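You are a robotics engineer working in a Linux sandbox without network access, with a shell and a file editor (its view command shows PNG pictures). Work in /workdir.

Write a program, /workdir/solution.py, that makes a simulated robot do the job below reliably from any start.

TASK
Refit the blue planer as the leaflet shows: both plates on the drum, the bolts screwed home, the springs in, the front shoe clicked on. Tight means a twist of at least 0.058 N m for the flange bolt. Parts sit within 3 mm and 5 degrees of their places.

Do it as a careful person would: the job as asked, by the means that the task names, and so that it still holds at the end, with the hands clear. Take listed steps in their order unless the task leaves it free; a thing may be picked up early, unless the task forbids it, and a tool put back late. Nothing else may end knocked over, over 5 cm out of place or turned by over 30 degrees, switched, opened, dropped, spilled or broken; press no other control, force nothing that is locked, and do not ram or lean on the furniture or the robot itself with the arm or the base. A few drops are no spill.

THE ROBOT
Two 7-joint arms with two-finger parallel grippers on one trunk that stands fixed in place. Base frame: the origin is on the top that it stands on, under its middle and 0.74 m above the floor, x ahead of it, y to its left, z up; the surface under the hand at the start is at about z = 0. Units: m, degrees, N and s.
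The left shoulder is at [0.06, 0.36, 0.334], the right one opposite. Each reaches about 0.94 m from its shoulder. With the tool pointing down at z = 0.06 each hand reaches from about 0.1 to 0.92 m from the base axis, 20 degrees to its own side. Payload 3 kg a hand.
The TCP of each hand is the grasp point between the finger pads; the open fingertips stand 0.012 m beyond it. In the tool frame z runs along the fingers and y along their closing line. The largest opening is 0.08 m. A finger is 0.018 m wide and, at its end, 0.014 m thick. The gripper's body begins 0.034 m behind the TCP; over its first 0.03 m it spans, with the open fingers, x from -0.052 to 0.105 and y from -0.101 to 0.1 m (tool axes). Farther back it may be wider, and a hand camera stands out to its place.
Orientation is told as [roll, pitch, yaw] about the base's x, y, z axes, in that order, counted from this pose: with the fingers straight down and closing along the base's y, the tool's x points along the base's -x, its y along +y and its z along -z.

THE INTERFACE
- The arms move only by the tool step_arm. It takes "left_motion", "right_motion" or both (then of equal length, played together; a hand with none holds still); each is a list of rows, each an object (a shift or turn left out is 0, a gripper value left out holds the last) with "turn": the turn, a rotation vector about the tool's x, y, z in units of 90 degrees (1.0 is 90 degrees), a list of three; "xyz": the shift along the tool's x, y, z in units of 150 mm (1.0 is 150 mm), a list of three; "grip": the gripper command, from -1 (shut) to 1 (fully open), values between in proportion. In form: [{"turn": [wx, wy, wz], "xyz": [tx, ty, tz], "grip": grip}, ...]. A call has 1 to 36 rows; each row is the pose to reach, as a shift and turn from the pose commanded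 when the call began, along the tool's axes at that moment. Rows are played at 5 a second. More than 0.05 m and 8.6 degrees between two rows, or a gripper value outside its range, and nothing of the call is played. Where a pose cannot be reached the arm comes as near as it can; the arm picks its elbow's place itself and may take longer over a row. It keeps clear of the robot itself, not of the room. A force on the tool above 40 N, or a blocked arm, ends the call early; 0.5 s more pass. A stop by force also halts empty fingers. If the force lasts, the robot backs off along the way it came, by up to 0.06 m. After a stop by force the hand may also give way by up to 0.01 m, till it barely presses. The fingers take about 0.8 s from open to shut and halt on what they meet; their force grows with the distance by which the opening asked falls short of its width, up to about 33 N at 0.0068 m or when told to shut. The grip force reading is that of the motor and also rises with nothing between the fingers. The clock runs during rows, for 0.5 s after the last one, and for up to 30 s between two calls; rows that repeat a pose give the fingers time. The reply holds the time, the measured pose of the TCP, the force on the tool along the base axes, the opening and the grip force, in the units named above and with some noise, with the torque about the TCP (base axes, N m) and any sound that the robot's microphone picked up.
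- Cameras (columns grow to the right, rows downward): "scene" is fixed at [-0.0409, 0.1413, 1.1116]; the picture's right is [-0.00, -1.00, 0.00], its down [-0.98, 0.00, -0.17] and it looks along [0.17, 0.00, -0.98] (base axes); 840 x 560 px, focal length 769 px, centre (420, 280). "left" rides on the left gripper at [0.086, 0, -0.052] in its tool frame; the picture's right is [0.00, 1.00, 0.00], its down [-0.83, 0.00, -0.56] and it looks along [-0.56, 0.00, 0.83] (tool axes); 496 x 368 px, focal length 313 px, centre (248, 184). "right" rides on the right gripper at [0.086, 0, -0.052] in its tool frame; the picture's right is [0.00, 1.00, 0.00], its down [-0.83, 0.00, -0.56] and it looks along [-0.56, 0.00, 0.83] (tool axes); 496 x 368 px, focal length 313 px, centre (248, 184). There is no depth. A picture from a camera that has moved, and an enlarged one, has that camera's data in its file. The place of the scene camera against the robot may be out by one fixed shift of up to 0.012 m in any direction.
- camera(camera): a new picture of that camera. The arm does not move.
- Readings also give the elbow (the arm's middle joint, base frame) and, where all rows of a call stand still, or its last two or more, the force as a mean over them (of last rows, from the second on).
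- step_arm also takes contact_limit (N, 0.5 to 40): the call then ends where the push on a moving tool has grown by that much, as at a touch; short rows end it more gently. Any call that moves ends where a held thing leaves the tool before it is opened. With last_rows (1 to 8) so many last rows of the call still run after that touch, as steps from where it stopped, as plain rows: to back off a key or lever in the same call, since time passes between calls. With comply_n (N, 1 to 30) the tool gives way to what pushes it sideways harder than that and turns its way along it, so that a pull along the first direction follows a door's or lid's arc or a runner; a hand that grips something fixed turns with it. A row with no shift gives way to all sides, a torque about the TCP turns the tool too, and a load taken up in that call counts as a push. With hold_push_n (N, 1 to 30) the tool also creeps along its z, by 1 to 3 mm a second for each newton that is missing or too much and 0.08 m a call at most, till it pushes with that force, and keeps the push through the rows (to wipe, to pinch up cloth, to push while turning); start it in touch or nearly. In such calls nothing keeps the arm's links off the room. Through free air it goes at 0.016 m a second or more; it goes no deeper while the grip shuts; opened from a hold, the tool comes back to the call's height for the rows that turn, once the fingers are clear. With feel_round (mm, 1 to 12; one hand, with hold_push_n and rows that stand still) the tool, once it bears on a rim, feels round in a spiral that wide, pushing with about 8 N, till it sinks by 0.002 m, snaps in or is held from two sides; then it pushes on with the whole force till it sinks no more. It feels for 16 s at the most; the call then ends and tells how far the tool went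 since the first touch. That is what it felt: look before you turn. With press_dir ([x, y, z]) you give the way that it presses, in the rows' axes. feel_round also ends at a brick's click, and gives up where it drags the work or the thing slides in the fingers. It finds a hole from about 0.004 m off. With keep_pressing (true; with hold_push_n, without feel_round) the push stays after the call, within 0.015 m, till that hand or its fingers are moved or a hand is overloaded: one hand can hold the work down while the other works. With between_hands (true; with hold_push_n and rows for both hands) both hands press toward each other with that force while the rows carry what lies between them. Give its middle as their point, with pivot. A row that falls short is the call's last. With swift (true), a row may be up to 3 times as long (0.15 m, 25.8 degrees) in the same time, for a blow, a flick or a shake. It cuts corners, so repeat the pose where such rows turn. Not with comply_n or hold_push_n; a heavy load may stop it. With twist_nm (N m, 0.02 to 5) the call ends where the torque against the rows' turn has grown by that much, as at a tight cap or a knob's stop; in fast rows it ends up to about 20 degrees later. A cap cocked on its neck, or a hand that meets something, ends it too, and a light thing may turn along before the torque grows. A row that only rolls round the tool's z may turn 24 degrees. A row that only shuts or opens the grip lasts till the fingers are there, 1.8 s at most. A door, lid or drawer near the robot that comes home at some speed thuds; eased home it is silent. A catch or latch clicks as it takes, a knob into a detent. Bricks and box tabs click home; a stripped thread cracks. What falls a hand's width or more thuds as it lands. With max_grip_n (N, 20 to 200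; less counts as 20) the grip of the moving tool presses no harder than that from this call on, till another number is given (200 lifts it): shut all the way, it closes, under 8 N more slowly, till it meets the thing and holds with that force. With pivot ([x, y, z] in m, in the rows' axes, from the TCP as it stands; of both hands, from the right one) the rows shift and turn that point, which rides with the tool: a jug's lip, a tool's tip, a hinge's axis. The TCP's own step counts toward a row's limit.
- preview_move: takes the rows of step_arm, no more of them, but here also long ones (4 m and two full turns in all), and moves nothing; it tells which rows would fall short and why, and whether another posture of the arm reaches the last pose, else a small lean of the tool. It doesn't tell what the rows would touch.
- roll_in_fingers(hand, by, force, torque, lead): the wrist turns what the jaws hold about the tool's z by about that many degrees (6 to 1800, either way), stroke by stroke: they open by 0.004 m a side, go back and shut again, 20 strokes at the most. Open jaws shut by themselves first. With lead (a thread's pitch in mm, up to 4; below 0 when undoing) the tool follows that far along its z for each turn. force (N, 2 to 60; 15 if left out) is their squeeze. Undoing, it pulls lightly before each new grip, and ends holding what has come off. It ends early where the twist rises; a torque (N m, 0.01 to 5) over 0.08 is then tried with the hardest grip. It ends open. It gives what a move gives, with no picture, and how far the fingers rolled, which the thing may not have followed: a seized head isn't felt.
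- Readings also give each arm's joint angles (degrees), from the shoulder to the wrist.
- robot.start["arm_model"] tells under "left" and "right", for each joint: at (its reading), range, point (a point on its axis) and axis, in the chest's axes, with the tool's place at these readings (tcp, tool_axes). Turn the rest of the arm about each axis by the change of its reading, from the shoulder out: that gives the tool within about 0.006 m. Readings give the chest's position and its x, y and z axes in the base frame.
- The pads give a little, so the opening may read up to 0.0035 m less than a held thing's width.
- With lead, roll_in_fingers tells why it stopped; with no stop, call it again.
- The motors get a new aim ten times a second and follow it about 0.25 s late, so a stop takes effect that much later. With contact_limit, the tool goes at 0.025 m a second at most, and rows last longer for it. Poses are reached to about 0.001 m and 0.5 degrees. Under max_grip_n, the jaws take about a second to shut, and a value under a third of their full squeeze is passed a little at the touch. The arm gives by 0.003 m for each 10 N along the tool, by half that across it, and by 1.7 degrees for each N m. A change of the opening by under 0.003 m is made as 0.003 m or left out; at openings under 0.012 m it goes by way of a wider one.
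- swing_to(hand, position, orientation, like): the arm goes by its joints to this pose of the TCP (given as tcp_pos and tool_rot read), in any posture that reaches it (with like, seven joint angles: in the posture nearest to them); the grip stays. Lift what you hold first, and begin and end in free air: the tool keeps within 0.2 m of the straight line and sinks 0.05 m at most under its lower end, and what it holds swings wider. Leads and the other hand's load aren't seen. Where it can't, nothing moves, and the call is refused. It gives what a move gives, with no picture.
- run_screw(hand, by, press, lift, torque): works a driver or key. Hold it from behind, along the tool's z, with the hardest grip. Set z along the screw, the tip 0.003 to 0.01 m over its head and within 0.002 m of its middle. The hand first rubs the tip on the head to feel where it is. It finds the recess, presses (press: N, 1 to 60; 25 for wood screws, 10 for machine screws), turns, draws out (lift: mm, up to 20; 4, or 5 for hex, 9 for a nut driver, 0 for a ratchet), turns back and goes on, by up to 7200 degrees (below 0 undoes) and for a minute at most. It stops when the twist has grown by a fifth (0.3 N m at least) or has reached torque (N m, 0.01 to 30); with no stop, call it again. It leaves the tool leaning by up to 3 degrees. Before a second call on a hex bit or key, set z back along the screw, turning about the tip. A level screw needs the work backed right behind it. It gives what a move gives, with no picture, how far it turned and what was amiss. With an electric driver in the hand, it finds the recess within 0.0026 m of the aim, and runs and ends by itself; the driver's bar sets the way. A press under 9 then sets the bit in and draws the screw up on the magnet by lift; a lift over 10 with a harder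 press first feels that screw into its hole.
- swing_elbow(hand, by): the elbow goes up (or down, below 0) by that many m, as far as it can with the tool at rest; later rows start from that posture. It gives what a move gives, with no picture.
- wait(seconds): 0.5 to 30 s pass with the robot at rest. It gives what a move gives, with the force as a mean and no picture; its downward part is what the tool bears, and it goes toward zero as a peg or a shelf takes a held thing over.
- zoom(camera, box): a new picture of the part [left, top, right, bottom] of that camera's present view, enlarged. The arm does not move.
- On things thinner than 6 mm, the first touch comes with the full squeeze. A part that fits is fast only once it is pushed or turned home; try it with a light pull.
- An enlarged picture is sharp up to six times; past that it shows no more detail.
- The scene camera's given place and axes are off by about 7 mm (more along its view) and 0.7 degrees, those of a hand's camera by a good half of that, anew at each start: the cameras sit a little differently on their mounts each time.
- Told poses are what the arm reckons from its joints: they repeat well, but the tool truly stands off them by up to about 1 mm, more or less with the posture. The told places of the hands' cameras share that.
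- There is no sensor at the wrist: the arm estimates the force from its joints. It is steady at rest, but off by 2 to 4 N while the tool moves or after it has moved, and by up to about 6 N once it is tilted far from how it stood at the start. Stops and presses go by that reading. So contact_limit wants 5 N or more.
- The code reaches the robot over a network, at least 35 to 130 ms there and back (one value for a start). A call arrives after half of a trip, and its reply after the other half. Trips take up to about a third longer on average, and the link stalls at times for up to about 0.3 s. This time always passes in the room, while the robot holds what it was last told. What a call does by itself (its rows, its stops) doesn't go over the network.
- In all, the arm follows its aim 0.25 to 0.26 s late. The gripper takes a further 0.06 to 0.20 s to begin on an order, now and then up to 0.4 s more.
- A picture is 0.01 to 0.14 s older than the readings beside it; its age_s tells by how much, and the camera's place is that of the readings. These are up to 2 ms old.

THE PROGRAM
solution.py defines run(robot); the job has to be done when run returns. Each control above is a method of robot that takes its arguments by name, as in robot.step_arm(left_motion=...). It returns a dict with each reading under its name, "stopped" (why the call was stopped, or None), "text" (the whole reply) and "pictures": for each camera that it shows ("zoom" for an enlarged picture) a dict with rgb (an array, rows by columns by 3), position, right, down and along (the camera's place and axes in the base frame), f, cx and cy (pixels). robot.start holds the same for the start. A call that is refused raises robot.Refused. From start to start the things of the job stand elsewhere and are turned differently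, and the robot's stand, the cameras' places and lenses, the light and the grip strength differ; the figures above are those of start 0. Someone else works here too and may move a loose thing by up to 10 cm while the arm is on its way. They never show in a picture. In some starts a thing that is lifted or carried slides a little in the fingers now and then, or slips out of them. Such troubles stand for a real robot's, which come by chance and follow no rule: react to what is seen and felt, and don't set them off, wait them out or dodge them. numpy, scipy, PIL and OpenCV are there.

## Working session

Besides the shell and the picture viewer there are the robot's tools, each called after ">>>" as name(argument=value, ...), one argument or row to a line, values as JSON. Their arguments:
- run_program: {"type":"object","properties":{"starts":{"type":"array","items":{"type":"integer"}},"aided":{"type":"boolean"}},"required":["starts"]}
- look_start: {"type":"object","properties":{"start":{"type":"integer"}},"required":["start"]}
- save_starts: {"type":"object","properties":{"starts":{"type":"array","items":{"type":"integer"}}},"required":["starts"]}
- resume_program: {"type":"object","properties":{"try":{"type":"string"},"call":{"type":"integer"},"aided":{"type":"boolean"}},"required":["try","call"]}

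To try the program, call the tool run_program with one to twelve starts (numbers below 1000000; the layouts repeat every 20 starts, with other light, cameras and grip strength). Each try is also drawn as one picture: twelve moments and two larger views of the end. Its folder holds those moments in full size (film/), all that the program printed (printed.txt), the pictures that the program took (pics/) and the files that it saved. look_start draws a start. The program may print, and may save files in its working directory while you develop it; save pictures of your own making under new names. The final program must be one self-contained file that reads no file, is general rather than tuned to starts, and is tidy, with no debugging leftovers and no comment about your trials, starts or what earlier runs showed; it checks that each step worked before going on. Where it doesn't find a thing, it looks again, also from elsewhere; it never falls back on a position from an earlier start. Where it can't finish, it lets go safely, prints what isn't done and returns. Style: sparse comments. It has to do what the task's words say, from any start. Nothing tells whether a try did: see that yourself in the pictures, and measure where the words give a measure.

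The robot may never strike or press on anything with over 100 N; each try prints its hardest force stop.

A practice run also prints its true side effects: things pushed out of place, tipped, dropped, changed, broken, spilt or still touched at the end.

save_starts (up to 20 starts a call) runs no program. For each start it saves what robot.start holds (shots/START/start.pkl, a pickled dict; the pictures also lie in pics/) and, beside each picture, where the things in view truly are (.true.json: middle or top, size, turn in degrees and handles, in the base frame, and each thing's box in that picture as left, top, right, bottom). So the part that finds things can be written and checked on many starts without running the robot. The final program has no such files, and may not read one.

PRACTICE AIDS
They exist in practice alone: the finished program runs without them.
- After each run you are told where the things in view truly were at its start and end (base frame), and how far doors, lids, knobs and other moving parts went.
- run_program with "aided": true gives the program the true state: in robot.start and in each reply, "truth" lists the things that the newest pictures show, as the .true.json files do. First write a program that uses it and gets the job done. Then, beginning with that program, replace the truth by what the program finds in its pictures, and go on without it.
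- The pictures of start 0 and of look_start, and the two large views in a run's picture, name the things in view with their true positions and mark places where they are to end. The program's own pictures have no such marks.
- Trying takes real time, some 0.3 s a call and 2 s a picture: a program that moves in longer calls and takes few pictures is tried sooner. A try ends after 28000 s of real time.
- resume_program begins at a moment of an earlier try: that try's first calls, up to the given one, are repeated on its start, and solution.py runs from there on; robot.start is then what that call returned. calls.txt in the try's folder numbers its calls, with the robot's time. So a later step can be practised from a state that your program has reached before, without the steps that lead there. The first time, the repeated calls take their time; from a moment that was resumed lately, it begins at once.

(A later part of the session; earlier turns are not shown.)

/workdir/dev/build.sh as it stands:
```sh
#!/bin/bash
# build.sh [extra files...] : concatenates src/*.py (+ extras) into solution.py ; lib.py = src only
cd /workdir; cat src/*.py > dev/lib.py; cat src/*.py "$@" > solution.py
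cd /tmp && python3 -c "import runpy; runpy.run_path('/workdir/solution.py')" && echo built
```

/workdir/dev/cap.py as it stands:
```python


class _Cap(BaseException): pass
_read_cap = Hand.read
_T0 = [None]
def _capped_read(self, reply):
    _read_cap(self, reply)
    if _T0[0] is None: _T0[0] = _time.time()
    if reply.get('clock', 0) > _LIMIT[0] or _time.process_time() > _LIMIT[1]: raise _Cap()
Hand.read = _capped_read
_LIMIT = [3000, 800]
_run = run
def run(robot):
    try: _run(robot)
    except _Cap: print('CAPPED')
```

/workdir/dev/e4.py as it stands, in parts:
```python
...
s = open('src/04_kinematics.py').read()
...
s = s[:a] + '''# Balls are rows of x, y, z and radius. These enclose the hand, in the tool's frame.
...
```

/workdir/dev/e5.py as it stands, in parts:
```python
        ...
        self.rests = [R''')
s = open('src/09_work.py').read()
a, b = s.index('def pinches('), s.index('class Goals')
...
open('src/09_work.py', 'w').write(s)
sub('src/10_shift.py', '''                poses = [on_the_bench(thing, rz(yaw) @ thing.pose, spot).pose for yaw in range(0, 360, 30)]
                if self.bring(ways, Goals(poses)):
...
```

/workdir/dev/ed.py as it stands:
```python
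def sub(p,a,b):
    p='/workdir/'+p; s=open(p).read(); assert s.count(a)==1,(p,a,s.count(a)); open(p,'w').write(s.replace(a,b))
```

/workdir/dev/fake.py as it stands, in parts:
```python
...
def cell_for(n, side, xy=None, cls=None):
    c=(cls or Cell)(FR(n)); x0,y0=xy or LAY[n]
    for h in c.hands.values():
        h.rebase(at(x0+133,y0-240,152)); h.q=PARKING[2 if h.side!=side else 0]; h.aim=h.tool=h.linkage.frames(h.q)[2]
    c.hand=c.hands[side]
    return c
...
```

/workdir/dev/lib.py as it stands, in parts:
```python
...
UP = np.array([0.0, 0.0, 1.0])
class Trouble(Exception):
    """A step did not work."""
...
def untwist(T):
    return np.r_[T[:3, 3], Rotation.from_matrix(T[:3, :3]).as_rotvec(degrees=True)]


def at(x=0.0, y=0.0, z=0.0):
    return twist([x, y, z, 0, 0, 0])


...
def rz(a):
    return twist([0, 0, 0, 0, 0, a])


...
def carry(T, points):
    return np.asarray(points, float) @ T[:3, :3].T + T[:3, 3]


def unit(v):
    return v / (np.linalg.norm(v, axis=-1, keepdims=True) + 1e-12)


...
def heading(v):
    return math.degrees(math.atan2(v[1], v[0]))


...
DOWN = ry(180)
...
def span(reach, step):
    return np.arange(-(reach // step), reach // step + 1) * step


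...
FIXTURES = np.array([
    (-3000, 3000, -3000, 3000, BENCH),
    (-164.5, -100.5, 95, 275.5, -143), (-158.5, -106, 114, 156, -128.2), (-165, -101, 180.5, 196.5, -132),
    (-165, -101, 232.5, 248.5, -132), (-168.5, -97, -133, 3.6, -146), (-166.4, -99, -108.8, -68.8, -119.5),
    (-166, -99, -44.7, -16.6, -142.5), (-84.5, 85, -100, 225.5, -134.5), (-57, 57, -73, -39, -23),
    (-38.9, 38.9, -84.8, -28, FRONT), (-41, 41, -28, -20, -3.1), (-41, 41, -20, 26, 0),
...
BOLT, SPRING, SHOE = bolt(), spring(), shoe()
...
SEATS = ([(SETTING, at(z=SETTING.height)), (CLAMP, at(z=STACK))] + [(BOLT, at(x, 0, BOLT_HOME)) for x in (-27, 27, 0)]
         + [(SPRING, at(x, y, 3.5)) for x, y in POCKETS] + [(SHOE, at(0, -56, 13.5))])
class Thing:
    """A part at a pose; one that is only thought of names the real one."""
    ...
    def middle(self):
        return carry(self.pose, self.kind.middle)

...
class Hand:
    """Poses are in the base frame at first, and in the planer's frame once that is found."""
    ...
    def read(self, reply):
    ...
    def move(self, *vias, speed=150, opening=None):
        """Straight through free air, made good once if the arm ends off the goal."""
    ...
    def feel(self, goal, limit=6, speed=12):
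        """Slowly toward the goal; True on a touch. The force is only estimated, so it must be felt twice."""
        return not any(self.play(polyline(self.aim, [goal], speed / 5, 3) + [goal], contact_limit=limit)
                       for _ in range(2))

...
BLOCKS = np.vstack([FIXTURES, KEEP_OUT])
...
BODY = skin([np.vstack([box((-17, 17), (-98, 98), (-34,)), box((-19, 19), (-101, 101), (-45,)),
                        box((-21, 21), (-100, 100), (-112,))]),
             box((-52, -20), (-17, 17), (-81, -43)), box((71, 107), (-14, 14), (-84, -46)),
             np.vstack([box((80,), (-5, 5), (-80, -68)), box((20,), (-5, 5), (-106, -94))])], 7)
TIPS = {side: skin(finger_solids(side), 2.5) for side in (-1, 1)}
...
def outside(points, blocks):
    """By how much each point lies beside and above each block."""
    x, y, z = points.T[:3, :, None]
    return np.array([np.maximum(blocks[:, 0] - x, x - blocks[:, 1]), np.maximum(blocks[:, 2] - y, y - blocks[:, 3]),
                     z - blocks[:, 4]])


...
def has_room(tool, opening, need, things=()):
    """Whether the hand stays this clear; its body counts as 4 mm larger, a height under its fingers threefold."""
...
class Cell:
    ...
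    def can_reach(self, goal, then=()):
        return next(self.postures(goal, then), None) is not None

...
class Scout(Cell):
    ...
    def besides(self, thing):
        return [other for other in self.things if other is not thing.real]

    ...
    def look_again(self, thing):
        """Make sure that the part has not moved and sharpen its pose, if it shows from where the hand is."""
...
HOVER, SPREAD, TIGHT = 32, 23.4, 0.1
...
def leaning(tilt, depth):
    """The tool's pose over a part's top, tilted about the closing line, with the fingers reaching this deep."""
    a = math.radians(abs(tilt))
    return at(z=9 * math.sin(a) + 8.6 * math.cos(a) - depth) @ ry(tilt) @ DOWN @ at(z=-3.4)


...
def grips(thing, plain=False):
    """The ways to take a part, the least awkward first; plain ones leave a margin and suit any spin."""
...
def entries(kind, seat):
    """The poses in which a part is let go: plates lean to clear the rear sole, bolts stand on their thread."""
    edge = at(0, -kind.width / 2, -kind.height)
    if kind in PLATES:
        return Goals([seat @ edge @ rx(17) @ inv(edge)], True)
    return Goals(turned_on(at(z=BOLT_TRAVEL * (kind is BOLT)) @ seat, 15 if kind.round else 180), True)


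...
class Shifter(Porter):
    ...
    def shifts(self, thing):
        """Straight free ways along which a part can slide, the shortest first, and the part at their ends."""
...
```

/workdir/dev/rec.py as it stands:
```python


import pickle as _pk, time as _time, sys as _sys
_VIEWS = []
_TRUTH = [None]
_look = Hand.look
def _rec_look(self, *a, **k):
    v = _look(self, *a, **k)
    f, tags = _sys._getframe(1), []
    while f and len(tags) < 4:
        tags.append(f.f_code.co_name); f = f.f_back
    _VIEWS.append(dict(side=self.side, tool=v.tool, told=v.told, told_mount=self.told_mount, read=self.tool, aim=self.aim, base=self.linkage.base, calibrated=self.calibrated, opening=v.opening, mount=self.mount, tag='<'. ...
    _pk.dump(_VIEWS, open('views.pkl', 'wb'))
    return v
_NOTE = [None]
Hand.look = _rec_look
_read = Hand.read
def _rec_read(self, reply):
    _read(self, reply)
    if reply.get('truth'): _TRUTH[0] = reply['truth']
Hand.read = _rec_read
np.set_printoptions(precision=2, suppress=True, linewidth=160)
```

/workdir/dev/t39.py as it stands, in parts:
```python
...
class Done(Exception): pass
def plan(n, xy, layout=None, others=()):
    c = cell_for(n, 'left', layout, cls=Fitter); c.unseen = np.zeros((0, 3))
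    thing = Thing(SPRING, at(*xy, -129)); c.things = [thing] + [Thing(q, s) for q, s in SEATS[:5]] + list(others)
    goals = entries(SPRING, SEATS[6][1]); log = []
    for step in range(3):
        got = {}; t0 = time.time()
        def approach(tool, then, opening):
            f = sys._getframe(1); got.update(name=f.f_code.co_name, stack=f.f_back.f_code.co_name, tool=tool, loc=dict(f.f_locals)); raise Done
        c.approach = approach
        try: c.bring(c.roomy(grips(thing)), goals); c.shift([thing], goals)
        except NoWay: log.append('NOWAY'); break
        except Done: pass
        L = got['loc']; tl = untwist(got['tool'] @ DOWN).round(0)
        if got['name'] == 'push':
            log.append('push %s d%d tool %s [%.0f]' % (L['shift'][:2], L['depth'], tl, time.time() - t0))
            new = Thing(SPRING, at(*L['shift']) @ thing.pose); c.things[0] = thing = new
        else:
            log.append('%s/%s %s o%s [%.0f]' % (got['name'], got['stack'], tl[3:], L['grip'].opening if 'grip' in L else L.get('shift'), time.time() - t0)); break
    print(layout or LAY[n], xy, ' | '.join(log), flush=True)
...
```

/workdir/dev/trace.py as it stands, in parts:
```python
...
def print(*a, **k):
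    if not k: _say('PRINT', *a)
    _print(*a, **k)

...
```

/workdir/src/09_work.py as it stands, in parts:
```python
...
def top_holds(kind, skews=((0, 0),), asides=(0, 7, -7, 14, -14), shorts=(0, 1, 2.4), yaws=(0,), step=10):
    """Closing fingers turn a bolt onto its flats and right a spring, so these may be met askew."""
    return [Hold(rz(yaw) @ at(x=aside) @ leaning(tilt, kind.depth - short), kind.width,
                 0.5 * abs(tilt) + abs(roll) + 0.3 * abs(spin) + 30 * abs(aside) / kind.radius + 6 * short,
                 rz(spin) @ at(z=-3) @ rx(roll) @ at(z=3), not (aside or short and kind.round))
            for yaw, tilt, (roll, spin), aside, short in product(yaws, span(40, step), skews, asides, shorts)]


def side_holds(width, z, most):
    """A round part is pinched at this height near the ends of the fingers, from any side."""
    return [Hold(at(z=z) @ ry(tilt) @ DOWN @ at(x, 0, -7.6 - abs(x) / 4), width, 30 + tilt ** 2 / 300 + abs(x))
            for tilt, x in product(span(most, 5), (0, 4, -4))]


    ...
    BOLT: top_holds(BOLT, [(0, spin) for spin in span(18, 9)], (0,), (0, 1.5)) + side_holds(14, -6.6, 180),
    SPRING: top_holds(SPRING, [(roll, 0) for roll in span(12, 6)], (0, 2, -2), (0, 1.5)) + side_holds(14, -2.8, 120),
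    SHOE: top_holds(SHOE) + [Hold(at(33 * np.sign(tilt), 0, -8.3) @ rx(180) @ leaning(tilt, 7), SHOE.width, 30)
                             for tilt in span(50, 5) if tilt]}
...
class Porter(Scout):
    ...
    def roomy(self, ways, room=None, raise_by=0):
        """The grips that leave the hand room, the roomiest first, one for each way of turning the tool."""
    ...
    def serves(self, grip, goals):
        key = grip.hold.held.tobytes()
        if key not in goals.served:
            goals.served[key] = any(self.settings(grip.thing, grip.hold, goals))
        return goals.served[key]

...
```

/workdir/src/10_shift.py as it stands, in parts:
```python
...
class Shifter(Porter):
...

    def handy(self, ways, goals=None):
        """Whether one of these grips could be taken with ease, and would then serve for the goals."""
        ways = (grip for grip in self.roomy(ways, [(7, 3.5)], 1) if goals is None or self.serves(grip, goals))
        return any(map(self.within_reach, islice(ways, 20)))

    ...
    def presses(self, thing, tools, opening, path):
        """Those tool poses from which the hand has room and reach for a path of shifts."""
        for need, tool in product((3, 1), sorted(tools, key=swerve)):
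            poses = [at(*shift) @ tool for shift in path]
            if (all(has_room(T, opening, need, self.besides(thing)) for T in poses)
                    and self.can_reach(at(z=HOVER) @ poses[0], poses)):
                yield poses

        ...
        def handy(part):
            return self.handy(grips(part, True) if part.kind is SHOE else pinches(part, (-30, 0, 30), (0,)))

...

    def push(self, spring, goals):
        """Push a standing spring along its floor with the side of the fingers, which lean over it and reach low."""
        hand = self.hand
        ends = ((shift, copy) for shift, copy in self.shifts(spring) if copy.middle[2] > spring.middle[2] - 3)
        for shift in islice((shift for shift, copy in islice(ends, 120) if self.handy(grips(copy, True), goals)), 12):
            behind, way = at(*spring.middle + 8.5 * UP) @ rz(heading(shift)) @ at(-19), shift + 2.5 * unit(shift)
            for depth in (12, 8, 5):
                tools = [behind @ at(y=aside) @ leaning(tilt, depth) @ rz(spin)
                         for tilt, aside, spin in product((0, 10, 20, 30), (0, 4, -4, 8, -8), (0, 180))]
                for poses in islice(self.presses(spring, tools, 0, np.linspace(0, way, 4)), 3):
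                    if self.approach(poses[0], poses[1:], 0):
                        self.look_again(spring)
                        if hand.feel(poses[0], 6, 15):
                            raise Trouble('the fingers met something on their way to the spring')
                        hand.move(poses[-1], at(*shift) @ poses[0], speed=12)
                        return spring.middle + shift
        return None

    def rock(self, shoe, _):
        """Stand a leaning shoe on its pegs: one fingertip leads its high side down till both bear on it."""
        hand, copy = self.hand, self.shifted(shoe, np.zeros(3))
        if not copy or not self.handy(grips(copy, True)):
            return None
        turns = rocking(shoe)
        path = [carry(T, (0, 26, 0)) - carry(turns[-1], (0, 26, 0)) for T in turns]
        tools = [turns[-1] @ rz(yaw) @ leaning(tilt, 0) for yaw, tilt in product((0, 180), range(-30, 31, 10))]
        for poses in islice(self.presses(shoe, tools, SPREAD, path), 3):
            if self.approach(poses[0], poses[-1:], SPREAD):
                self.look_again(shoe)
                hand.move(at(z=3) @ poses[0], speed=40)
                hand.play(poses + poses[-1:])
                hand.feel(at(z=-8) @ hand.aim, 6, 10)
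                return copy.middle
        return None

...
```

```bash
cd /workdir/dev && cat > t41.py <<'EOF'
from fake import *
Hand.has_posture = lambda self, T: True
c = cell_for(6, 'left', None, cls=Fitter); c.unseen = np.zeros((0, 3))
goals = entries(SPRING, SEATS[6][1])
spring = Thing(SPRING, at(-127, -61, -129)); c.things = [spring] + [Thing(q, s) for q, s in SEATS[:5]]
ends = [(shift, copy) for shift, copy in c.shifts(spring) if copy.middle[2] > spring.middle[2] - 3]
print(len(ends), [tuple(s[:2].astype(int).tolist()) for s, _ in ends])
shift = np.array([-30, 5, 0.])
behind, way = at(*spring.middle + 8.5 * UP) @ rz(heading(shift)) @ at(-19), shift + 2.5 * unit(shift)
for depth in (12, 8, 5):
  for tilt, aside, spin in product((0, 10, 20, 30), (0, -4, -8), (180,)):
    T = behind @ at(y=aside) @ leaning(tilt, depth) @ rz(spin)
    print(depth, tilt, aside, untwist(T @ DOWN).round(), [int(has_room(at(*s) @ T, 0, 1, c.besides(spring))) for s in np.linspace(0, way, 4)], c.can_reach(at(z=HOVER) @ T, [T]))
EOF
OMP_NUM_THREADS=1 OPENBLAS_NUM_THREADS=1 python3 t41.py
```

```text
25 [(-5, 0), (0, 5), (5, 0), (-5, 5), (5, 5), (-10, 0), (10, 0), (-10, 5), (10, 5), (-15, 0), (15, 0), (-15, 5), (15, 5), (-20, 0), (20, 0), (-20, 5), (20, 5), (-25, 0), (25, 0), (-25, 5), (25, 5), (-30, 0), (-30, 5), (-35, 0), (-35, 5)]
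12 0 0 [-108.  -64. -129.    0.    0.   -9.] [0, 0, 0, 0] True
12 0 -4 [-108.  -60. -129.    0.    0.   -9.] [0, 0, 0, 0] True
12 0 -8 [-107.  -56. -129.    0.    0.   -9.] [0, 0, 0, 0] True
12 10 0 [-109.  -64. -128.   -1.  -10.   -9.] [0, 0, 0, 0] True
12 10 -4 [-108.  -60. -128.   -1.  -10.   -9.] [0, 0, 0, 0] True
12 10 -8 [-108.  -56. -128.   -1.  -10.   -9.] [0, 0, 0, 0] True
12 20 0 [-109.  -64. -127.   -2.  -20.   -9.] [0, 0, 0, 0] True
12 20 -4 [-109.  -60. -127.   -2.  -20.   -9.] [0, 0, 0, 0] True
12 20 -8 [-108.  -56. -127.   -2.  -20.   -9.] [0, 0, 0, 1] True
12 30 0 [-110.  -64. -126.   -2.  -30.   -9.] [0, 0, 0, 0] False
12 30 -4 [-109.  -60. -126.   -2.  -30.   -9.] [0, 0, 0, 0] False
12 30 -8 [-109.  -56. -126.   -2.  -30.   -9.] [0, 0, 0, 1] False
8 0 0 [-108.  -64. -125.    0.    0.   -9.] [0, 0, 0, 0] True
8 0 -4 [-108.  -60. -125.    0.    0.   -9.] [0, 0, 0, 0] True
8 0 -8 [-107.  -56. -125.    0.    0.   -9.] [0, 0, 0, 1] True
8 10 0 [-109.  -64. -124.   -1.  -10.   -9.] [0, 0, 0, 0] True
8 10 -4 [-108.  -60. -124.   -1.  -10.   -9.] [0, 0, 0, 0] True
8 10 -8 [-108.  -56. -124.   -1.  -10.   -9.] [0, 0, 0, 1] True
8 20 0 [-109.  -64. -123.   -2.  -20.   -9.] [0, 0, 0, 0] True
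8 20 -4 [-109.  -60. -123.   -2.  -20.   -9.] [0, 0, 0, 0] True
8 20 -8 [-108.  -56. -123.   -2.  -20.   -9.] [0, 0, 0, 1] True
8 30 0 [-110.  -64. -122.   -2.  -30.   -9.] [0, 0, 0, 0] False
8 30 -4 [-109.  -60. -122.   -2.  -30.   -9.] [0, 0, 0, 0] False
8 30 -8 [-109.  -56. -122.   -2.  -30.   -9.] [0, 0, 0, 1] False
5 0 0 [-108.  -64. -122.    0.    0.   -9.] [0, 0, 0, 0] True
5 0 -4 [-108.  -60. -122.    0.    0.   -9.] [0, 0, 0, 0] True
5 0 -8 [-107.  -56. -122.    0.    0.   -9.] [0, 0, 0, 1] True
5 10 0 [-109.  -64. -121.   -1.  -10.   -9.] [0, 0, 0, 0] True
5 10 -4 [-108.  -60. -121.   -1.  -10.   -9.] [0, 0, 0, 0] True
5 10 -8 [-108.  -56. -121.   -1.  -10.   -9.] [0, 0, 0, 1] True
5 20 0 [-109.  -64. -120.   -2.  -20.   -9.] [0, 0, 0, 0] True
5 20 -4 [-109.  -60. -120.   -2.  -20.   -9.] [0, 0, 0, 0] True
5 20 -8 [-108.  -56. -120.   -2.  -20.   -9.] [0, 0, 0, 1] True
5 30 0 [-110.  -64. -119.   -2.  -30.   -9.] [0, 0, 0, 0] False
5 30 -4 [-109.  -60. -119.   -2.  -30.   -9.] [0, 0, 0, 0] False
5 30 -8 [-109.  -56. -119.   -2.  -30.   -9.] [0, 0, 0, 1] False
```

```bash
cd /workdir && PYTHONPATH=dev python3 - <<'EOF'
from ed import sub
s = open('/workdir/src/10_shift.py').read()
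a = s[s.index('    def push(self'):s.index('    def rock(self')]
sub('src/10_shift.py', a, '''    def push(self, spring, goals):
        """Push a standing spring along its floor with the side of the fingers, which keeps it on its feet."""
        hand = self.hand
        ends = ((shift, copy) for shift, copy in self.shifts(spring) if copy.middle[2] > spring.middle[2] - 3)
        for shift in islice((shift for shift, copy in islice(ends, 120) if self.handy(grips(copy, True), goals)), 8):
            behind, way = at(*spring.middle + 8.5 * UP) @ rz(heading(shift)) @ at(-19), shift + 2.5 * unit(shift)
            tools = [behind @ at(y=aside) @ leaning(tilt, depth) @ rz(spin) for depth, aside, tilt, spin in product(
                (11, 7.5, 5), (0, 5, -5, 10, -10, 12, -12), (0, 10, 20, 30), (0, 180))]
            for poses in islice(self.presses(spring, tools, 0, np.linspace(0, way, 4)), 3):
                if self.approach(poses[0], poses[1:], 0):
                    self.look_again(spring)
                    hand.move(at(z=HOVER - 6) @ poses[0], speed=40)
                    if hand.feel(poses[0], 6, 15):
                        raise Trouble('the fingers met something on their way to the spring')
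                    hand.move(poses[-1], at(*shift) @ poses[0], speed=12)
                    return spring.middle + shift
        return None

''')
sub('src/10_shift.py', '''                    hand.move(at(z=HOVER - 6) @ poses[0], speed=40)
''', '')
EOF
dev/build.sh && cd dev && sed -i "s/'push %s d%d tool %s \[%.0f\]' % (L\['shift'\]\[:2\], L\['depth'\], tl/'push %s tool %s [%.0f]' % (L['shift'][:2], tl/" t39.py && OMP_NUM_THREADS=1 OPENBLAS_NUM_THREADS=1 python3 t39.py
```

```text
built
(144, 200) (-130, -61) drag/shift [ 0. -0.  0.] o[-45.   0.   0.] [34]
(244, 350) (-109, -55) bring/plan [  38.    6. -113.] o19.5 [4]
(244, 200) (-127, -61) push [-35.   5.] tool [-108.  -52. -122.   -1.  -20.   -8.] [18] | bring/plan [  5.  -4. -75.] o21 [0]
(194, 150) (-106, -55) drag/shift [ -3. -20. -15.] o[-70.   0.   0.] [35]
(244, 300) (-111, -53) bring/plan [  38.    6. -113.] o19.5 [2]
(244, 300) (-133, -62) drag/shift [ 0. -0.  0.] o[-40.   0.   0.] [38]
(144, 200) (-106, -55) drag/shift [ 0. -0.  0.] o[-70.   0.   0.] [41]
(144, 150) (-130, -61) drag/shift [ 0. -0.  0.] o[-45.   0.   0.] [38]
(144, 150) (-106, -61) NOWAY
(144, 150) (-145, -61) drag/shift [ 0. -0.  0.] o[-30.   0.   0.] [31]
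(244, 100) (-106, -61) push [-50.   5.] tool [ -88.  -51. -122.   -1.  -30.   -6.] [22] | bring/plan [-9. -9. 90.] o21 [0]
(194, 250) (-118, -58) drag/shift [  1. -10.  15.] o[-55.   0.   0.] [36]
```

```bash
cd /workdir/dev && cat > t41.py <<'EOF'
from fake import *
Hand.has_posture = lambda self, T: True
def room_parts(tool, opening=0):
    fingers = np.vstack([TIPS[s] + [0, s * opening / 2, 0] for s in (-1, 1)]); out = []
    for points, extra, weight in ((BODY, 4, 1), (fingers, 0, 3)):
        d = (outside(carry(tool, points), BLOCKS) * [[[1]], [[1]], [[weight]]]).max(0).min(0) - extra
        out.append('%.1f(b%d)' % (d.min(), d.argmin()))
    return ' '.join(out)
if __name__ == '__main__':
  for n, xy, shift in ((0, (-130, -61), (-25, 5, 0.)), (0, (-130, -61), (-32, 0, 0.)), (12, (-106, -55), (-50, 0, 0.))):
    c = cell_for(n, 'left', None, cls=Fitter); c.unseen = np.zeros((0, 3))
    spring = Thing(SPRING, at(*xy, -129)); c.things = [spring] + [Thing(q, s) for q, s in SEATS[:5]]
    shift = np.array(shift); print(xy, shift)
    behind, way = at(*spring.middle + 8.5 * UP) @ rz(heading(shift)) @ at(-19), shift + 2.5 * unit(shift)
    for depth, tilt, aside in product((7.5, 5), (0, 10, 20, 30), (-12,) if shift[1] else (-10,) if xy[1] < -60 else (-5,)):
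        T = behind @ at(y=aside) @ leaning(tilt, depth) @ rz(180)
        print(depth, tilt, aside, untwist(T @ DOWN).round(), room_parts(T), '|', room_parts(at(*way) @ T), c.can_reach(at(z=HOVER) @ T, [T]), c.can_reach(at(z=HOVER) @ T, [T, at(*way) @ T]))
EOF
OMP_NUM_THREADS=1 OPENBLAS_NUM_THREADS=1 python3 t41.py; python3 -c "
from lib import *
for i,b in enumerate(FIXTURES): print(i,b)"
```

```text
(-130, -61) [-25.   5.   0.]
7.5 0 -12 [-109.  -53. -124.    0.    0.  -11.] -6.3(b9) 0.2(b6) | 14.5(b14) 4.8(b6) True True
7.5 10 -12 [-110.  -53. -123.   -1.  -10.  -11.] 2.4(b9) -0.1(b6) | 20.3(b14) 5.4(b6) True False
7.5 20 -12 [-110.  -53. -122.   -2.  -20.  -11.] 12.3(b9) -0.3(b6) | 19.5(b6) 5.2(b6) False False
7.5 30 -12 [-111.  -53. -122.   -3.  -30.  -11.] 12.7(b0) -0.5(b6) | 12.7(b0) 5.0(b6) False False
5 0 -12 [-109.  -53. -122.    0.    0.  -11.] -6.3(b9) 0.2(b6) | 14.5(b14) 5.6(b6) True True
5 10 -12 [-110.  -53. -121.   -1.  -10.  -11.] 2.4(b9) -0.1(b6) | 20.3(b14) 5.4(b6) True False
5 20 -12 [-110.  -53. -120.   -2.  -20.  -11.] 12.3(b9) -0.3(b6) | 22.0(b6) 5.2(b6) False False
5 30 -12 [-111.  -53. -119.   -3.  -30.  -11.] 14.1(b14) -0.5(b6) | 15.2(b0) 5.0(b6) False False
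(-130, -61) [-32.   0.   0.]
7.5 0 -10 [-111.  -51. -124.    0.    0.   -0.] -2.0(b9) 3.6(b6) | 23.0(b14) 3.6(b6) True True
7.5 10 -10 [-112.  -51. -123.   -0.  -10.    0.] 6.8(b9) 3.6(b6) | 22.9(b6) 3.6(b6) True True
7.5 20 -10 [-112.  -51. -122.   -0.  -20.    0.] 7.5(b14) 1.6(b6) | 19.5(b6) 1.6(b6) True False
7.5 30 -10 [-113.  -51. -122.   -0.  -30.    0.] 12.7(b0) 1.3(b6) | 12.7(b0) 1.3(b6) False False
5 0 -10 [-111.  -51. -122.    0.    0.   -0.] -2.0(b9) 3.6(b6) | 23.0(b14) 3.6(b6) True True
5 10 -10 [-112.  -51. -121.   -0.  -10.    0.] 6.8(b9) 3.6(b6) | 25.4(b6) 3.6(b6) True True
5 20 -10 [-112.  -51. -120.   -0.  -20.    0.] 7.5(b14) 3.6(b6) | 22.0(b6) 3.6(b6) False False
5 30 -10 [-113.  -51. -119.   -0.  -30.    0.] 15.2(b0) 3.6(b6) | 15.2(b0) 3.6(b6) False False
(-106, -55) [-50.   0.   0.]
7.5 0 -5 [ -87.  -50. -124.    0.    0.   -0.] -20.7(b9) -6.0(b8) | 17.0(b14) 4.6(b6) False False
7.5 10 -5 [ -88.  -50. -123.   -0.  -10.    0.] -17.2(b9) -0.3(b8) | 22.9(b6) 4.1(b6) True True
7.5 20 -5 [ -88.  -50. -122.   -0.  -20.    0.] -7.0(b9) 1.8(b8) | 19.5(b6) 2.3(b6) True True
7.5 30 -5 [ -89.  -50. -122.   -0.  -30.    0.] 2.8(b6) 1.7(b8) | 12.7(b0) 2.3(b6) False False
5 0 -5 [ -87.  -50. -122.    0.    0.   -0.] -20.7(b9) 1.5(b8) | 17.0(b14) 4.6(b6) False False
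5 10 -5 [ -88.  -50. -121.   -0.  -10.    0.] -17.2(b9) 4.6(b6) | 25.4(b6) 4.6(b6) True True
5 20 -5 [ -88.  -50. -120.   -0.  -20.    0.] -7.0(b9) 4.6(b6) | 22.0(b6) 4.6(b6) True True
5 30 -5 [ -89.  -50. -119.   -0.  -30.    0.] 2.8(b6) 4.4(b8) | 15.2(b0) 4.6(b6) False False
0 [-3000.  3000. -3000.  3000.  -152.]
1 [-164.5 -100.5   95.   275.5 -143. ]
2 [-158.5 -106.   114.   156.  -128.2]
3 [-165.  -101.   180.5  196.5 -132. ]
4 [-165.  -101.   232.5  248.5 -132. ]
5 [-168.5  -97.  -133.     3.6 -146. ]
6 [-166.4  -99.  -108.8  -68.8 -119.5]
7 [-166.   -99.   -44.7  -16.6 -142.5]
8 [ -84.5   85.  -100.   225.5 -134.5]
9 [-57.  57. -73. -39. -23.]
10 [-38.9  38.9 -84.8 -28.   -4.7]
11 [-41.   41.  -28.  -20.   -3.1]
12 [-41.  41. -20.  26.   0.]
13 [-40.5  40.5  25.9 191.7  13.3]
14 [-66.5 -50.  -22.5 116.   -3. ]
15 [-51. -41. -31. 131.   4.]
16 [ 41.  51. -23.  42.   4.]
17 [ 41.  75.  42. 125.   4.]
18 [-25.  25. 190. 228. -10.]
19 [ 25.  78. 125. 222. -99.]
```

```bash
cd /workdir && PYTHONPATH=dev python3 - <<'EOF'
from ed import sub
sub('src/09_work.py', '''    SPRING: top_holds(SPRING, [(roll, 0) for roll in span(12, 6)], (0, 2, -2), (0, 1.5)) + side_holds(14, -2.8, 120),
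''', '''    SPRING: top_holds(SPRING, [(roll, 0) for roll in span(12, 6)], span(4, 2), (0, 1.5)) + side_holds(14, -2.8, 120),
''')
sub('src/10_shift.py', '''    def handy(self, ways, goals=None):
        """Whether one of these grips could be taken with ease, and would then serve for the goals."""
        ways = (grip for grip in self.roomy(ways, [(7, 3.5)], 1) if goals is None or self.serves(grip, goals))
''', '''    def handy(self, ways, goals=None, need=3.5):
        """Whether one of these grips could be taken with ease, and would then serve for the goals."""
        ways = (grip for grip in self.roomy(ways, [(7, need)], 1) if goals is None or self.serves(grip, goals))
''')
s = open('/workdir/src/10_shift.py').read()
a = s[s.index('    def push(self'):s.index('    def rock(self')]
sub('src/10_shift.py', a, '''    def push(self, spring, goals):
        """Push a standing spring along its floor with the side of the fingers, which keeps it on its feet."""
        hand = self.hand
        ends = [(shift, copy) for shift, copy in self.shifts(spring) if copy.middle[2] > spring.middle[2] - 3][:60]
        for shift in islice((shift for shift, copy in ends if self.handy(grips(copy), goals, 2.5)), 8):
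            behind, way = at(*spring.middle + 8.5 * UP) @ rz(heading(shift)) @ at(-19), shift + 2.5 * unit(shift)
            tools = [behind @ at(y=aside) @ leaning(tilt, depth) @ rz(spin) for depth, aside, tilt, spin in product(
                (11, 7.5, 5), (0, 5, -5, 10, -10), (0, 10, 20, 30), (0, 180))]
            for poses in islice(self.presses(spring, tools, 0, np.linspace(0, way, 4)), 3):
                if self.approach(poses[0], poses[1:], 0):
                    self.look_again(spring)
                    if hand.feel(poses[0], 6, 15):
                        raise Trouble('the fingers met something on their way to the spring')
                    hand.move(poses[-1], at(*shift) @ poses[0], speed=12)
                    return spring.middle + shift
        return None

''')
EOF
dev/build.sh && cd dev && OMP_NUM_THREADS=1 OPENBLAS_NUM_THREADS=1 python3 t39.py
```

```text
built
(144, 200) (-130, -61) push [-25.   0.] tool [-112.  -51. -123.   -0.  -10.    0.] [64] | bring/plan [-9. -9. 90.] o21 [1]
(244, 350) (-109, -55) bring/plan [  38.    6. -113.] o21 [5]
(244, 200) (-127, -61) push [-25.   0.] tool [-109.  -51. -123.   -0.  -10.    0.] [67] | bring/plan [-9. -9. 90.] o21 [1]
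(194, 150) (-106, -55) drag/shift [ -3. -20. -15.] o[-70.   0.   0.] [82]
(244, 300) (-111, -53) bring/plan [  38.    6. -113.] o21 [3]
(244, 300) (-133, -62) push [-30.   0.] tool [-115.  -52. -123.   -0.  -10.    0.] [60] | bring/plan [  5.  -4. -75.] o21 [0]
(144, 200) (-106, -55) drag/shift [ 0. -0.  0.] o[-70.   0.   0.] [73]
(144, 150) (-130, -61) push [-25.   0.] tool [-112.  -51. -123.   -0.  -10.    0.] [57] | bring/plan [  9.  -9. -90.] o21 [1]
(144, 150) (-106, -61) NOWAY
(144, 150) (-145, -61) push [-10.   0.] tool [-126.  -51. -124.    0.    0.   -0.] [33] | bring/plan [  9.  -9. -90.] o21 [1]
Still running in the background as job /tmp/bash_jobs.1000/cb4dee9252bc (pid 11207).
```

```bash
cd /workdir && sleep 100; cat /tmp/bash_jobs.1000/cb4dee9252bc/stdout | tail -3; printf '\n\nSEATS = SEATS[5:]\n' > dev/tail.py && dev/build.sh dev/rec.py dev/trace.py dev/cap.py dev/tail.py
```

```text
(144, 150) (-145, -61) push [-10.   0.] tool [-126.  -51. -124.    0.    0.   -0.] [33] | bring/plan [  9.  -9. -90.] o21 [1]
(244, 100) (-106, -61) push [-45.   0.] tool [ -89.  -51. -122.   -0.  -30.    0.] [59] | bring/plan [-9. -9. 90.] o21 [1]
(194, 250) (-118, -58) drag/shift [  1. -10.  15.] o[-55.   0.   0.] [90]
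built
```

>>> run_program(
  starts=[100,106,107,118,117,112,103,137],
  aided=true,
)

```text
start 100: the program ran to its end; ended at 1234 s after 711 calls; force stops 0; side effects: none; picture: runs/059_start100/film.png
truly, at the start (base frame, m): setting plate middle [0.144, 0.2, 0.021], turned -90.0 degrees; drum clamp plate middle [0.144, 0.148, 0.022], turned -90.0 degrees; flange bolt middle [0.091, 0.134, 0.007], turned -62.0 degrees; flange bolt middle [0.161, 0.105, 0.022], turned -90.0 degrees; flange bolt middle [0.146, 0.081, 0.022], turned -90.0 degrees; front shoe middle [0.14, -0.2, 0.014], turned -84.0 degrees; planer leaflet middle [0.477, 0.329, 0.133], turned -83.0 degrees
truly, at the end (base frame, m): setting plate middle [0.144, 0.2, 0.021], turned -90.0 degrees; drum clamp plate middle [0.144, 0.148, 0.022], turned -90.0 degrees; shoe spring middle [0.299, -0.096, 0.147], turned 36.0 degrees; shoe spring middle [0.255, -0.096, 0.147], turned -111.0 degrees; flange bolt middle [0.091, 0.134, 0.007], turned -62.0 degrees; flange bolt middle [0.161, 0.105, 0.022], turned -90.0 degrees; flange bolt middle [0.146, 0.081, 0.022], turned -90.0 degrees; front shoe middle [0.277, -0.096, 0.149], turned -90.0 degrees; pivot nut middle [0.277, -0.42, 0.049], turned -90.0 degrees
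Setback: there is no way to grip the spring.
Setback: the spring cannot be set down.

start 106: the program ran to its end; ended at 347 s after 194 calls; force stops 0; side effects: none; picture: runs/059_start106/film.png
truly, at the start (base frame, m): setting plate middle [0.244, 0.2, 0.021], turned -90.0 degrees; drum clamp plate middle [0.244, 0.148, 0.022], turned -90.0 degrees; shoe spring middle [0.249, -0.101, 0.014], turned -88.0 degrees; shoe spring middle [0.263, -0.071, 0.014], turned -90.0 degrees; flange bolt middle [0.231, 0.105, 0.022], turned -90.0 degrees; flange bolt middle [0.261, 0.105, 0.022], turned -90.0 degrees; flange bolt middle [0.246, 0.081, 0.022], turned -90.0 degrees; front shoe middle [0.251, -0.185, 0.02], turned -179.0 degrees; planer leaflet middle [0.557, 0.299, 0.133], turned -73.0 degrees
truly, at the end (base frame, m): setting plate middle [0.244, 0.2, 0.021], turned -90.0 degrees; drum clamp plate middle [0.244, 0.148, 0.022], turned -90.0 degrees; shoe spring middle [0.398, -0.096, 0.147], turned -18.0 degrees; shoe spring middle [0.354, -0.096, 0.147], turned -113.0 degrees; flange bolt middle [0.231, 0.105, 0.022], turned -90.0 degrees; flange bolt middle [0.261, 0.105, 0.022], turned -90.0 degrees; flange bolt middle [0.246, 0.081, 0.022], turned -90.0 degrees; front shoe middle [0.377, -0.096, 0.149], turned -90.0 degrees; pivot nut middle [0.377, -0.42, 0.049], turned -90.0 degrees

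start 107: the program ran to its end; ended at 441 s after 238 calls; force stops 0; side effects: none; picture: runs/059_start107/film.png
truly, at the start (base frame, m): setting plate middle [0.244, 0.2, 0.021], turned -90.0 degrees; drum clamp plate middle [0.244, 0.148, 0.022], turned -90.0 degrees; shoe spring middle [0.25, -0.1, 0.014], turned -91.0 degrees; shoe spring middle [0.263, -0.071, 0.014], turned -90.0 degrees; flange bolt middle [0.231, 0.105, 0.022], turned -90.0 degrees; flange bolt middle [0.261, 0.105, 0.022], turned -90.0 degrees; flange bolt middle [0.239, 0.07, 0.022], turned -34.0 degrees; front shoe middle [0.239, -0.203, 0.014], turned -87.0 degrees; planer leaflet middle [0.547, 0.333, 0.133], turned -77.0 degrees
truly, at the end (base frame, m): setting plate middle [0.244, 0.2, 0.021], turned -90.0 degrees; drum clamp plate middle [0.244, 0.148, 0.022], turned -90.0 degrees; shoe spring middle [0.399, -0.096, 0.147], turned 180.0 degrees; shoe spring middle [0.355, -0.096, 0.147], turned -112.0 degrees; flange bolt middle [0.231, 0.105, 0.022], turned -90.0 degrees; flange bolt middle [0.261, 0.105, 0.022], turned -90.0 degrees; flange bolt middle [0.239, 0.07, 0.022], turned -34.0 degrees; front shoe middle [0.377, -0.096, 0.149], turned -90.0 degrees; pivot nut middle [0.377, -0.42, 0.049], turned -90.0 degrees

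start 118: the program ran to its end; ended at 486 s after 262 calls; force stops 0; side effects: none; picture: runs/059_start118/film.png
truly, at the start (base frame, m): setting plate middle [0.244, 0.3, 0.021], turned -90.0 degrees; drum clamp plate middle [0.244, 0.248, 0.022], turned -90.0 degrees; flange bolt middle [0.231, 0.205, 0.022], turned -90.0 degrees; flange bolt middle [0.261, 0.205, 0.022], turned -90.0 degrees; flange bolt middle [0.246, 0.181, 0.022], turned -90.0 degrees; front shoe middle [0.232, -0.082, 0.018], turned 96.0 degrees; planer leaflet middle [0.552, 0.445, 0.133], turned -76.0 degrees; door key middle [0.333, 0.766, 0.044], turned -90.0 degrees
truly, at the end (base frame, m): setting plate middle [0.244, 0.3, 0.021], turned -90.0 degrees; drum clamp plate middle [0.244, 0.248, 0.022], turned -90.0 degrees; shoe spring middle [0.355, 0.004, 0.147], turned -90.0 degrees; shoe spring middle [0.399, 0.004, 0.147], turned 25.0 degrees; flange bolt middle [0.231, 0.205, 0.022], turned -90.0 degrees; flange bolt middle [0.261, 0.205, 0.022], turned -90.0 degrees; flange bolt middle [0.246, 0.181, 0.022], turned -90.0 degrees; front shoe middle [0.377, 0.004, 0.149], turned 90.0 degrees; pivot nut middle [0.377, -0.32, 0.049], turned -90.0 degrees

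start 117: the program ran to its end; ended at 391 s after 260 calls; force stops 0; side effects: none; picture: runs/059_start117/film.png
truly, at the start (base frame, m): setting plate middle [0.144, 0.2, 0.021], turned -90.0 degrees; drum clamp plate middle [0.144, 0.148, 0.022], turned -90.0 degrees; shoe spring middle [0.125, -0.096, 0.014], turned -91.0 degrees; shoe spring middle [0.163, -0.071, 0.014], turned -90.0 degrees; flange bolt middle [0.131, 0.105, 0.022], turned -90.0 degrees; flange bolt middle [0.161, 0.105, 0.022], turned -90.0 degrees; flange bolt middle [0.146, 0.081, 0.022], turned -90.0 degrees; front shoe middle [0.142, -0.193, 0.017], turned 68.0 degrees; planer leaflet middle [0.517, 0.324, 0.133], turned -90.0 degrees
truly, at the end (base frame, m): setting plate middle [0.144, 0.2, 0.021], turned -90.0 degrees; drum clamp plate middle [0.144, 0.148, 0.022], turned -90.0 degrees; shoe spring middle [0.299, -0.096, 0.147], turned 175.0 degrees; shoe spring middle [0.255, -0.096, 0.147], turned -128.0 degrees; flange bolt middle [0.131, 0.105, 0.022], turned -90.0 degrees; flange bolt middle [0.161, 0.105, 0.022], turned -90.0 degrees; flange bolt middle [0.146, 0.081, 0.022], turned -90.0 degrees; front shoe middle [0.277, -0.096, 0.149], turned 90.0 degrees; pivot nut middle [0.277, -0.42, 0.049], turned -90.0 degrees

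start 112: the program ran to its end; ended at 1782 s after 1125 calls; force stops 0; side effects: none; picture: runs/059_start112/film.png
truly, at the start (base frame, m): setting plate middle [0.194, 0.15, 0.021], turned -90.0 degrees; drum clamp plate middle [0.194, 0.098, 0.022], turned -90.0 degrees; flange bolt middle [0.181, 0.055, 0.022], turned -90.0 degrees; flange bolt middle [0.196, 0.031, 0.022], turned -90.0 degrees; front shoe middle [0.193, -0.237, 0.018], turned -168.0 degrees; planer leaflet middle [0.548, 0.291, 0.133], turned -81.0 degrees
truly, at the end (base frame, m): 
Setback: the left arm was stopped: stopped (left hand): the held thing left the tool; the commanded pose is now the measured one.
Setback: there is no way to grip the front shoe.
Setback: there is no way to grip the front shoe.
Setback: there is no way to grip the front shoe.
CAPPED

start 103: the program ran to its end; ended at 238 s after 150 calls; force stops 0; side effects: none; picture: runs/059_start103/film.png
truly, at the start (base frame, m): setting plate middle [0.244, 0.35, 0.021], turned -90.0 degrees; drum clamp plate middle [0.244, 0.298, 0.022], turned -90.0 degrees; shoe spring middle [0.225, 0.079, 0.014], turned -90.0 degrees; shoe spring middle [0.268, 0.055, 0.014], turned -92.0 degrees; flange bolt middle [0.231, 0.255, 0.022], turned -90.0 degrees; flange bolt middle [0.261, 0.255, 0.022], turned -90.0 degrees; flange bolt middle [0.246, 0.231, 0.022], turned -90.0 degrees; front shoe middle [0.31, -0.099, 0.017], turned 109.0 degrees; planer leaflet middle [0.541, 0.495, 0.133], turned -79.0 degrees
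truly, at the end (base frame, m): setting plate middle [0.244, 0.35, 0.021], turned -90.0 degrees; drum clamp plate middle [0.244, 0.298, 0.022], turned -90.0 degrees; shoe spring middle [0.355, 0.054, 0.147], turned -95.0 degrees; shoe spring middle [0.399, 0.054, 0.147], turned 24.0 degrees; flange bolt middle [0.231, 0.255, 0.022], turned -90.0 degrees; flange bolt middle [0.261, 0.255, 0.022], turned -90.0 degrees; flange bolt middle [0.246, 0.231, 0.022], turned -90.0 degrees; front shoe middle [0.377, 0.054, 0.149], turned 90.0 degrees; pivot nut middle [0.377, -0.27, 0.049], turned -90.0 degrees

start 137: the program ran to its end; ended at 329 s after 211 calls; force stops 0; side effects: none; picture: runs/059_start137/film.png
truly, at the start (base frame, m): setting plate middle [0.144, 0.2, 0.021], turned -90.0 degrees; drum clamp plate middle [0.144, 0.148, 0.022], turned -90.0 degrees; shoe spring middle [0.125, -0.096, 0.014], turned -91.0 degrees; shoe spring middle [0.163, -0.071, 0.014], turned -90.0 degrees; flange bolt middle [0.131, 0.105, 0.022], turned -90.0 degrees; flange bolt middle [0.161, 0.105, 0.022], turned -90.0 degrees; flange bolt middle [0.146, 0.081, 0.022], turned -90.0 degrees; front shoe middle [0.142, -0.193, 0.017], turned 68.0 degrees; planer leaflet middle [0.517, 0.324, 0.133], turned -90.0 degrees
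truly, at the end (base frame, m): setting plate middle [0.144, 0.2, 0.021], turned -90.0 degrees; drum clamp plate middle [0.144, 0.148, 0.022], turned -90.0 degrees; shoe spring middle [0.299, -0.096, 0.147], turned -9.0 degrees; shoe spring middle [0.255, -0.096, 0.147], turned -96.0 degrees; flange bolt middle [0.131, 0.105, 0.022], turned -90.0 degrees; flange bolt middle [0.161, 0.105, 0.022], turned -90.0 degrees; flange bolt middle [0.146, 0.081, 0.022], turned -90.0 degrees; front shoe middle [0.277, -0.096, 0.149], turned 90.0 degrees; pivot nut middle [0.277, -0.42, 0.049], turned -90.0 degrees
```

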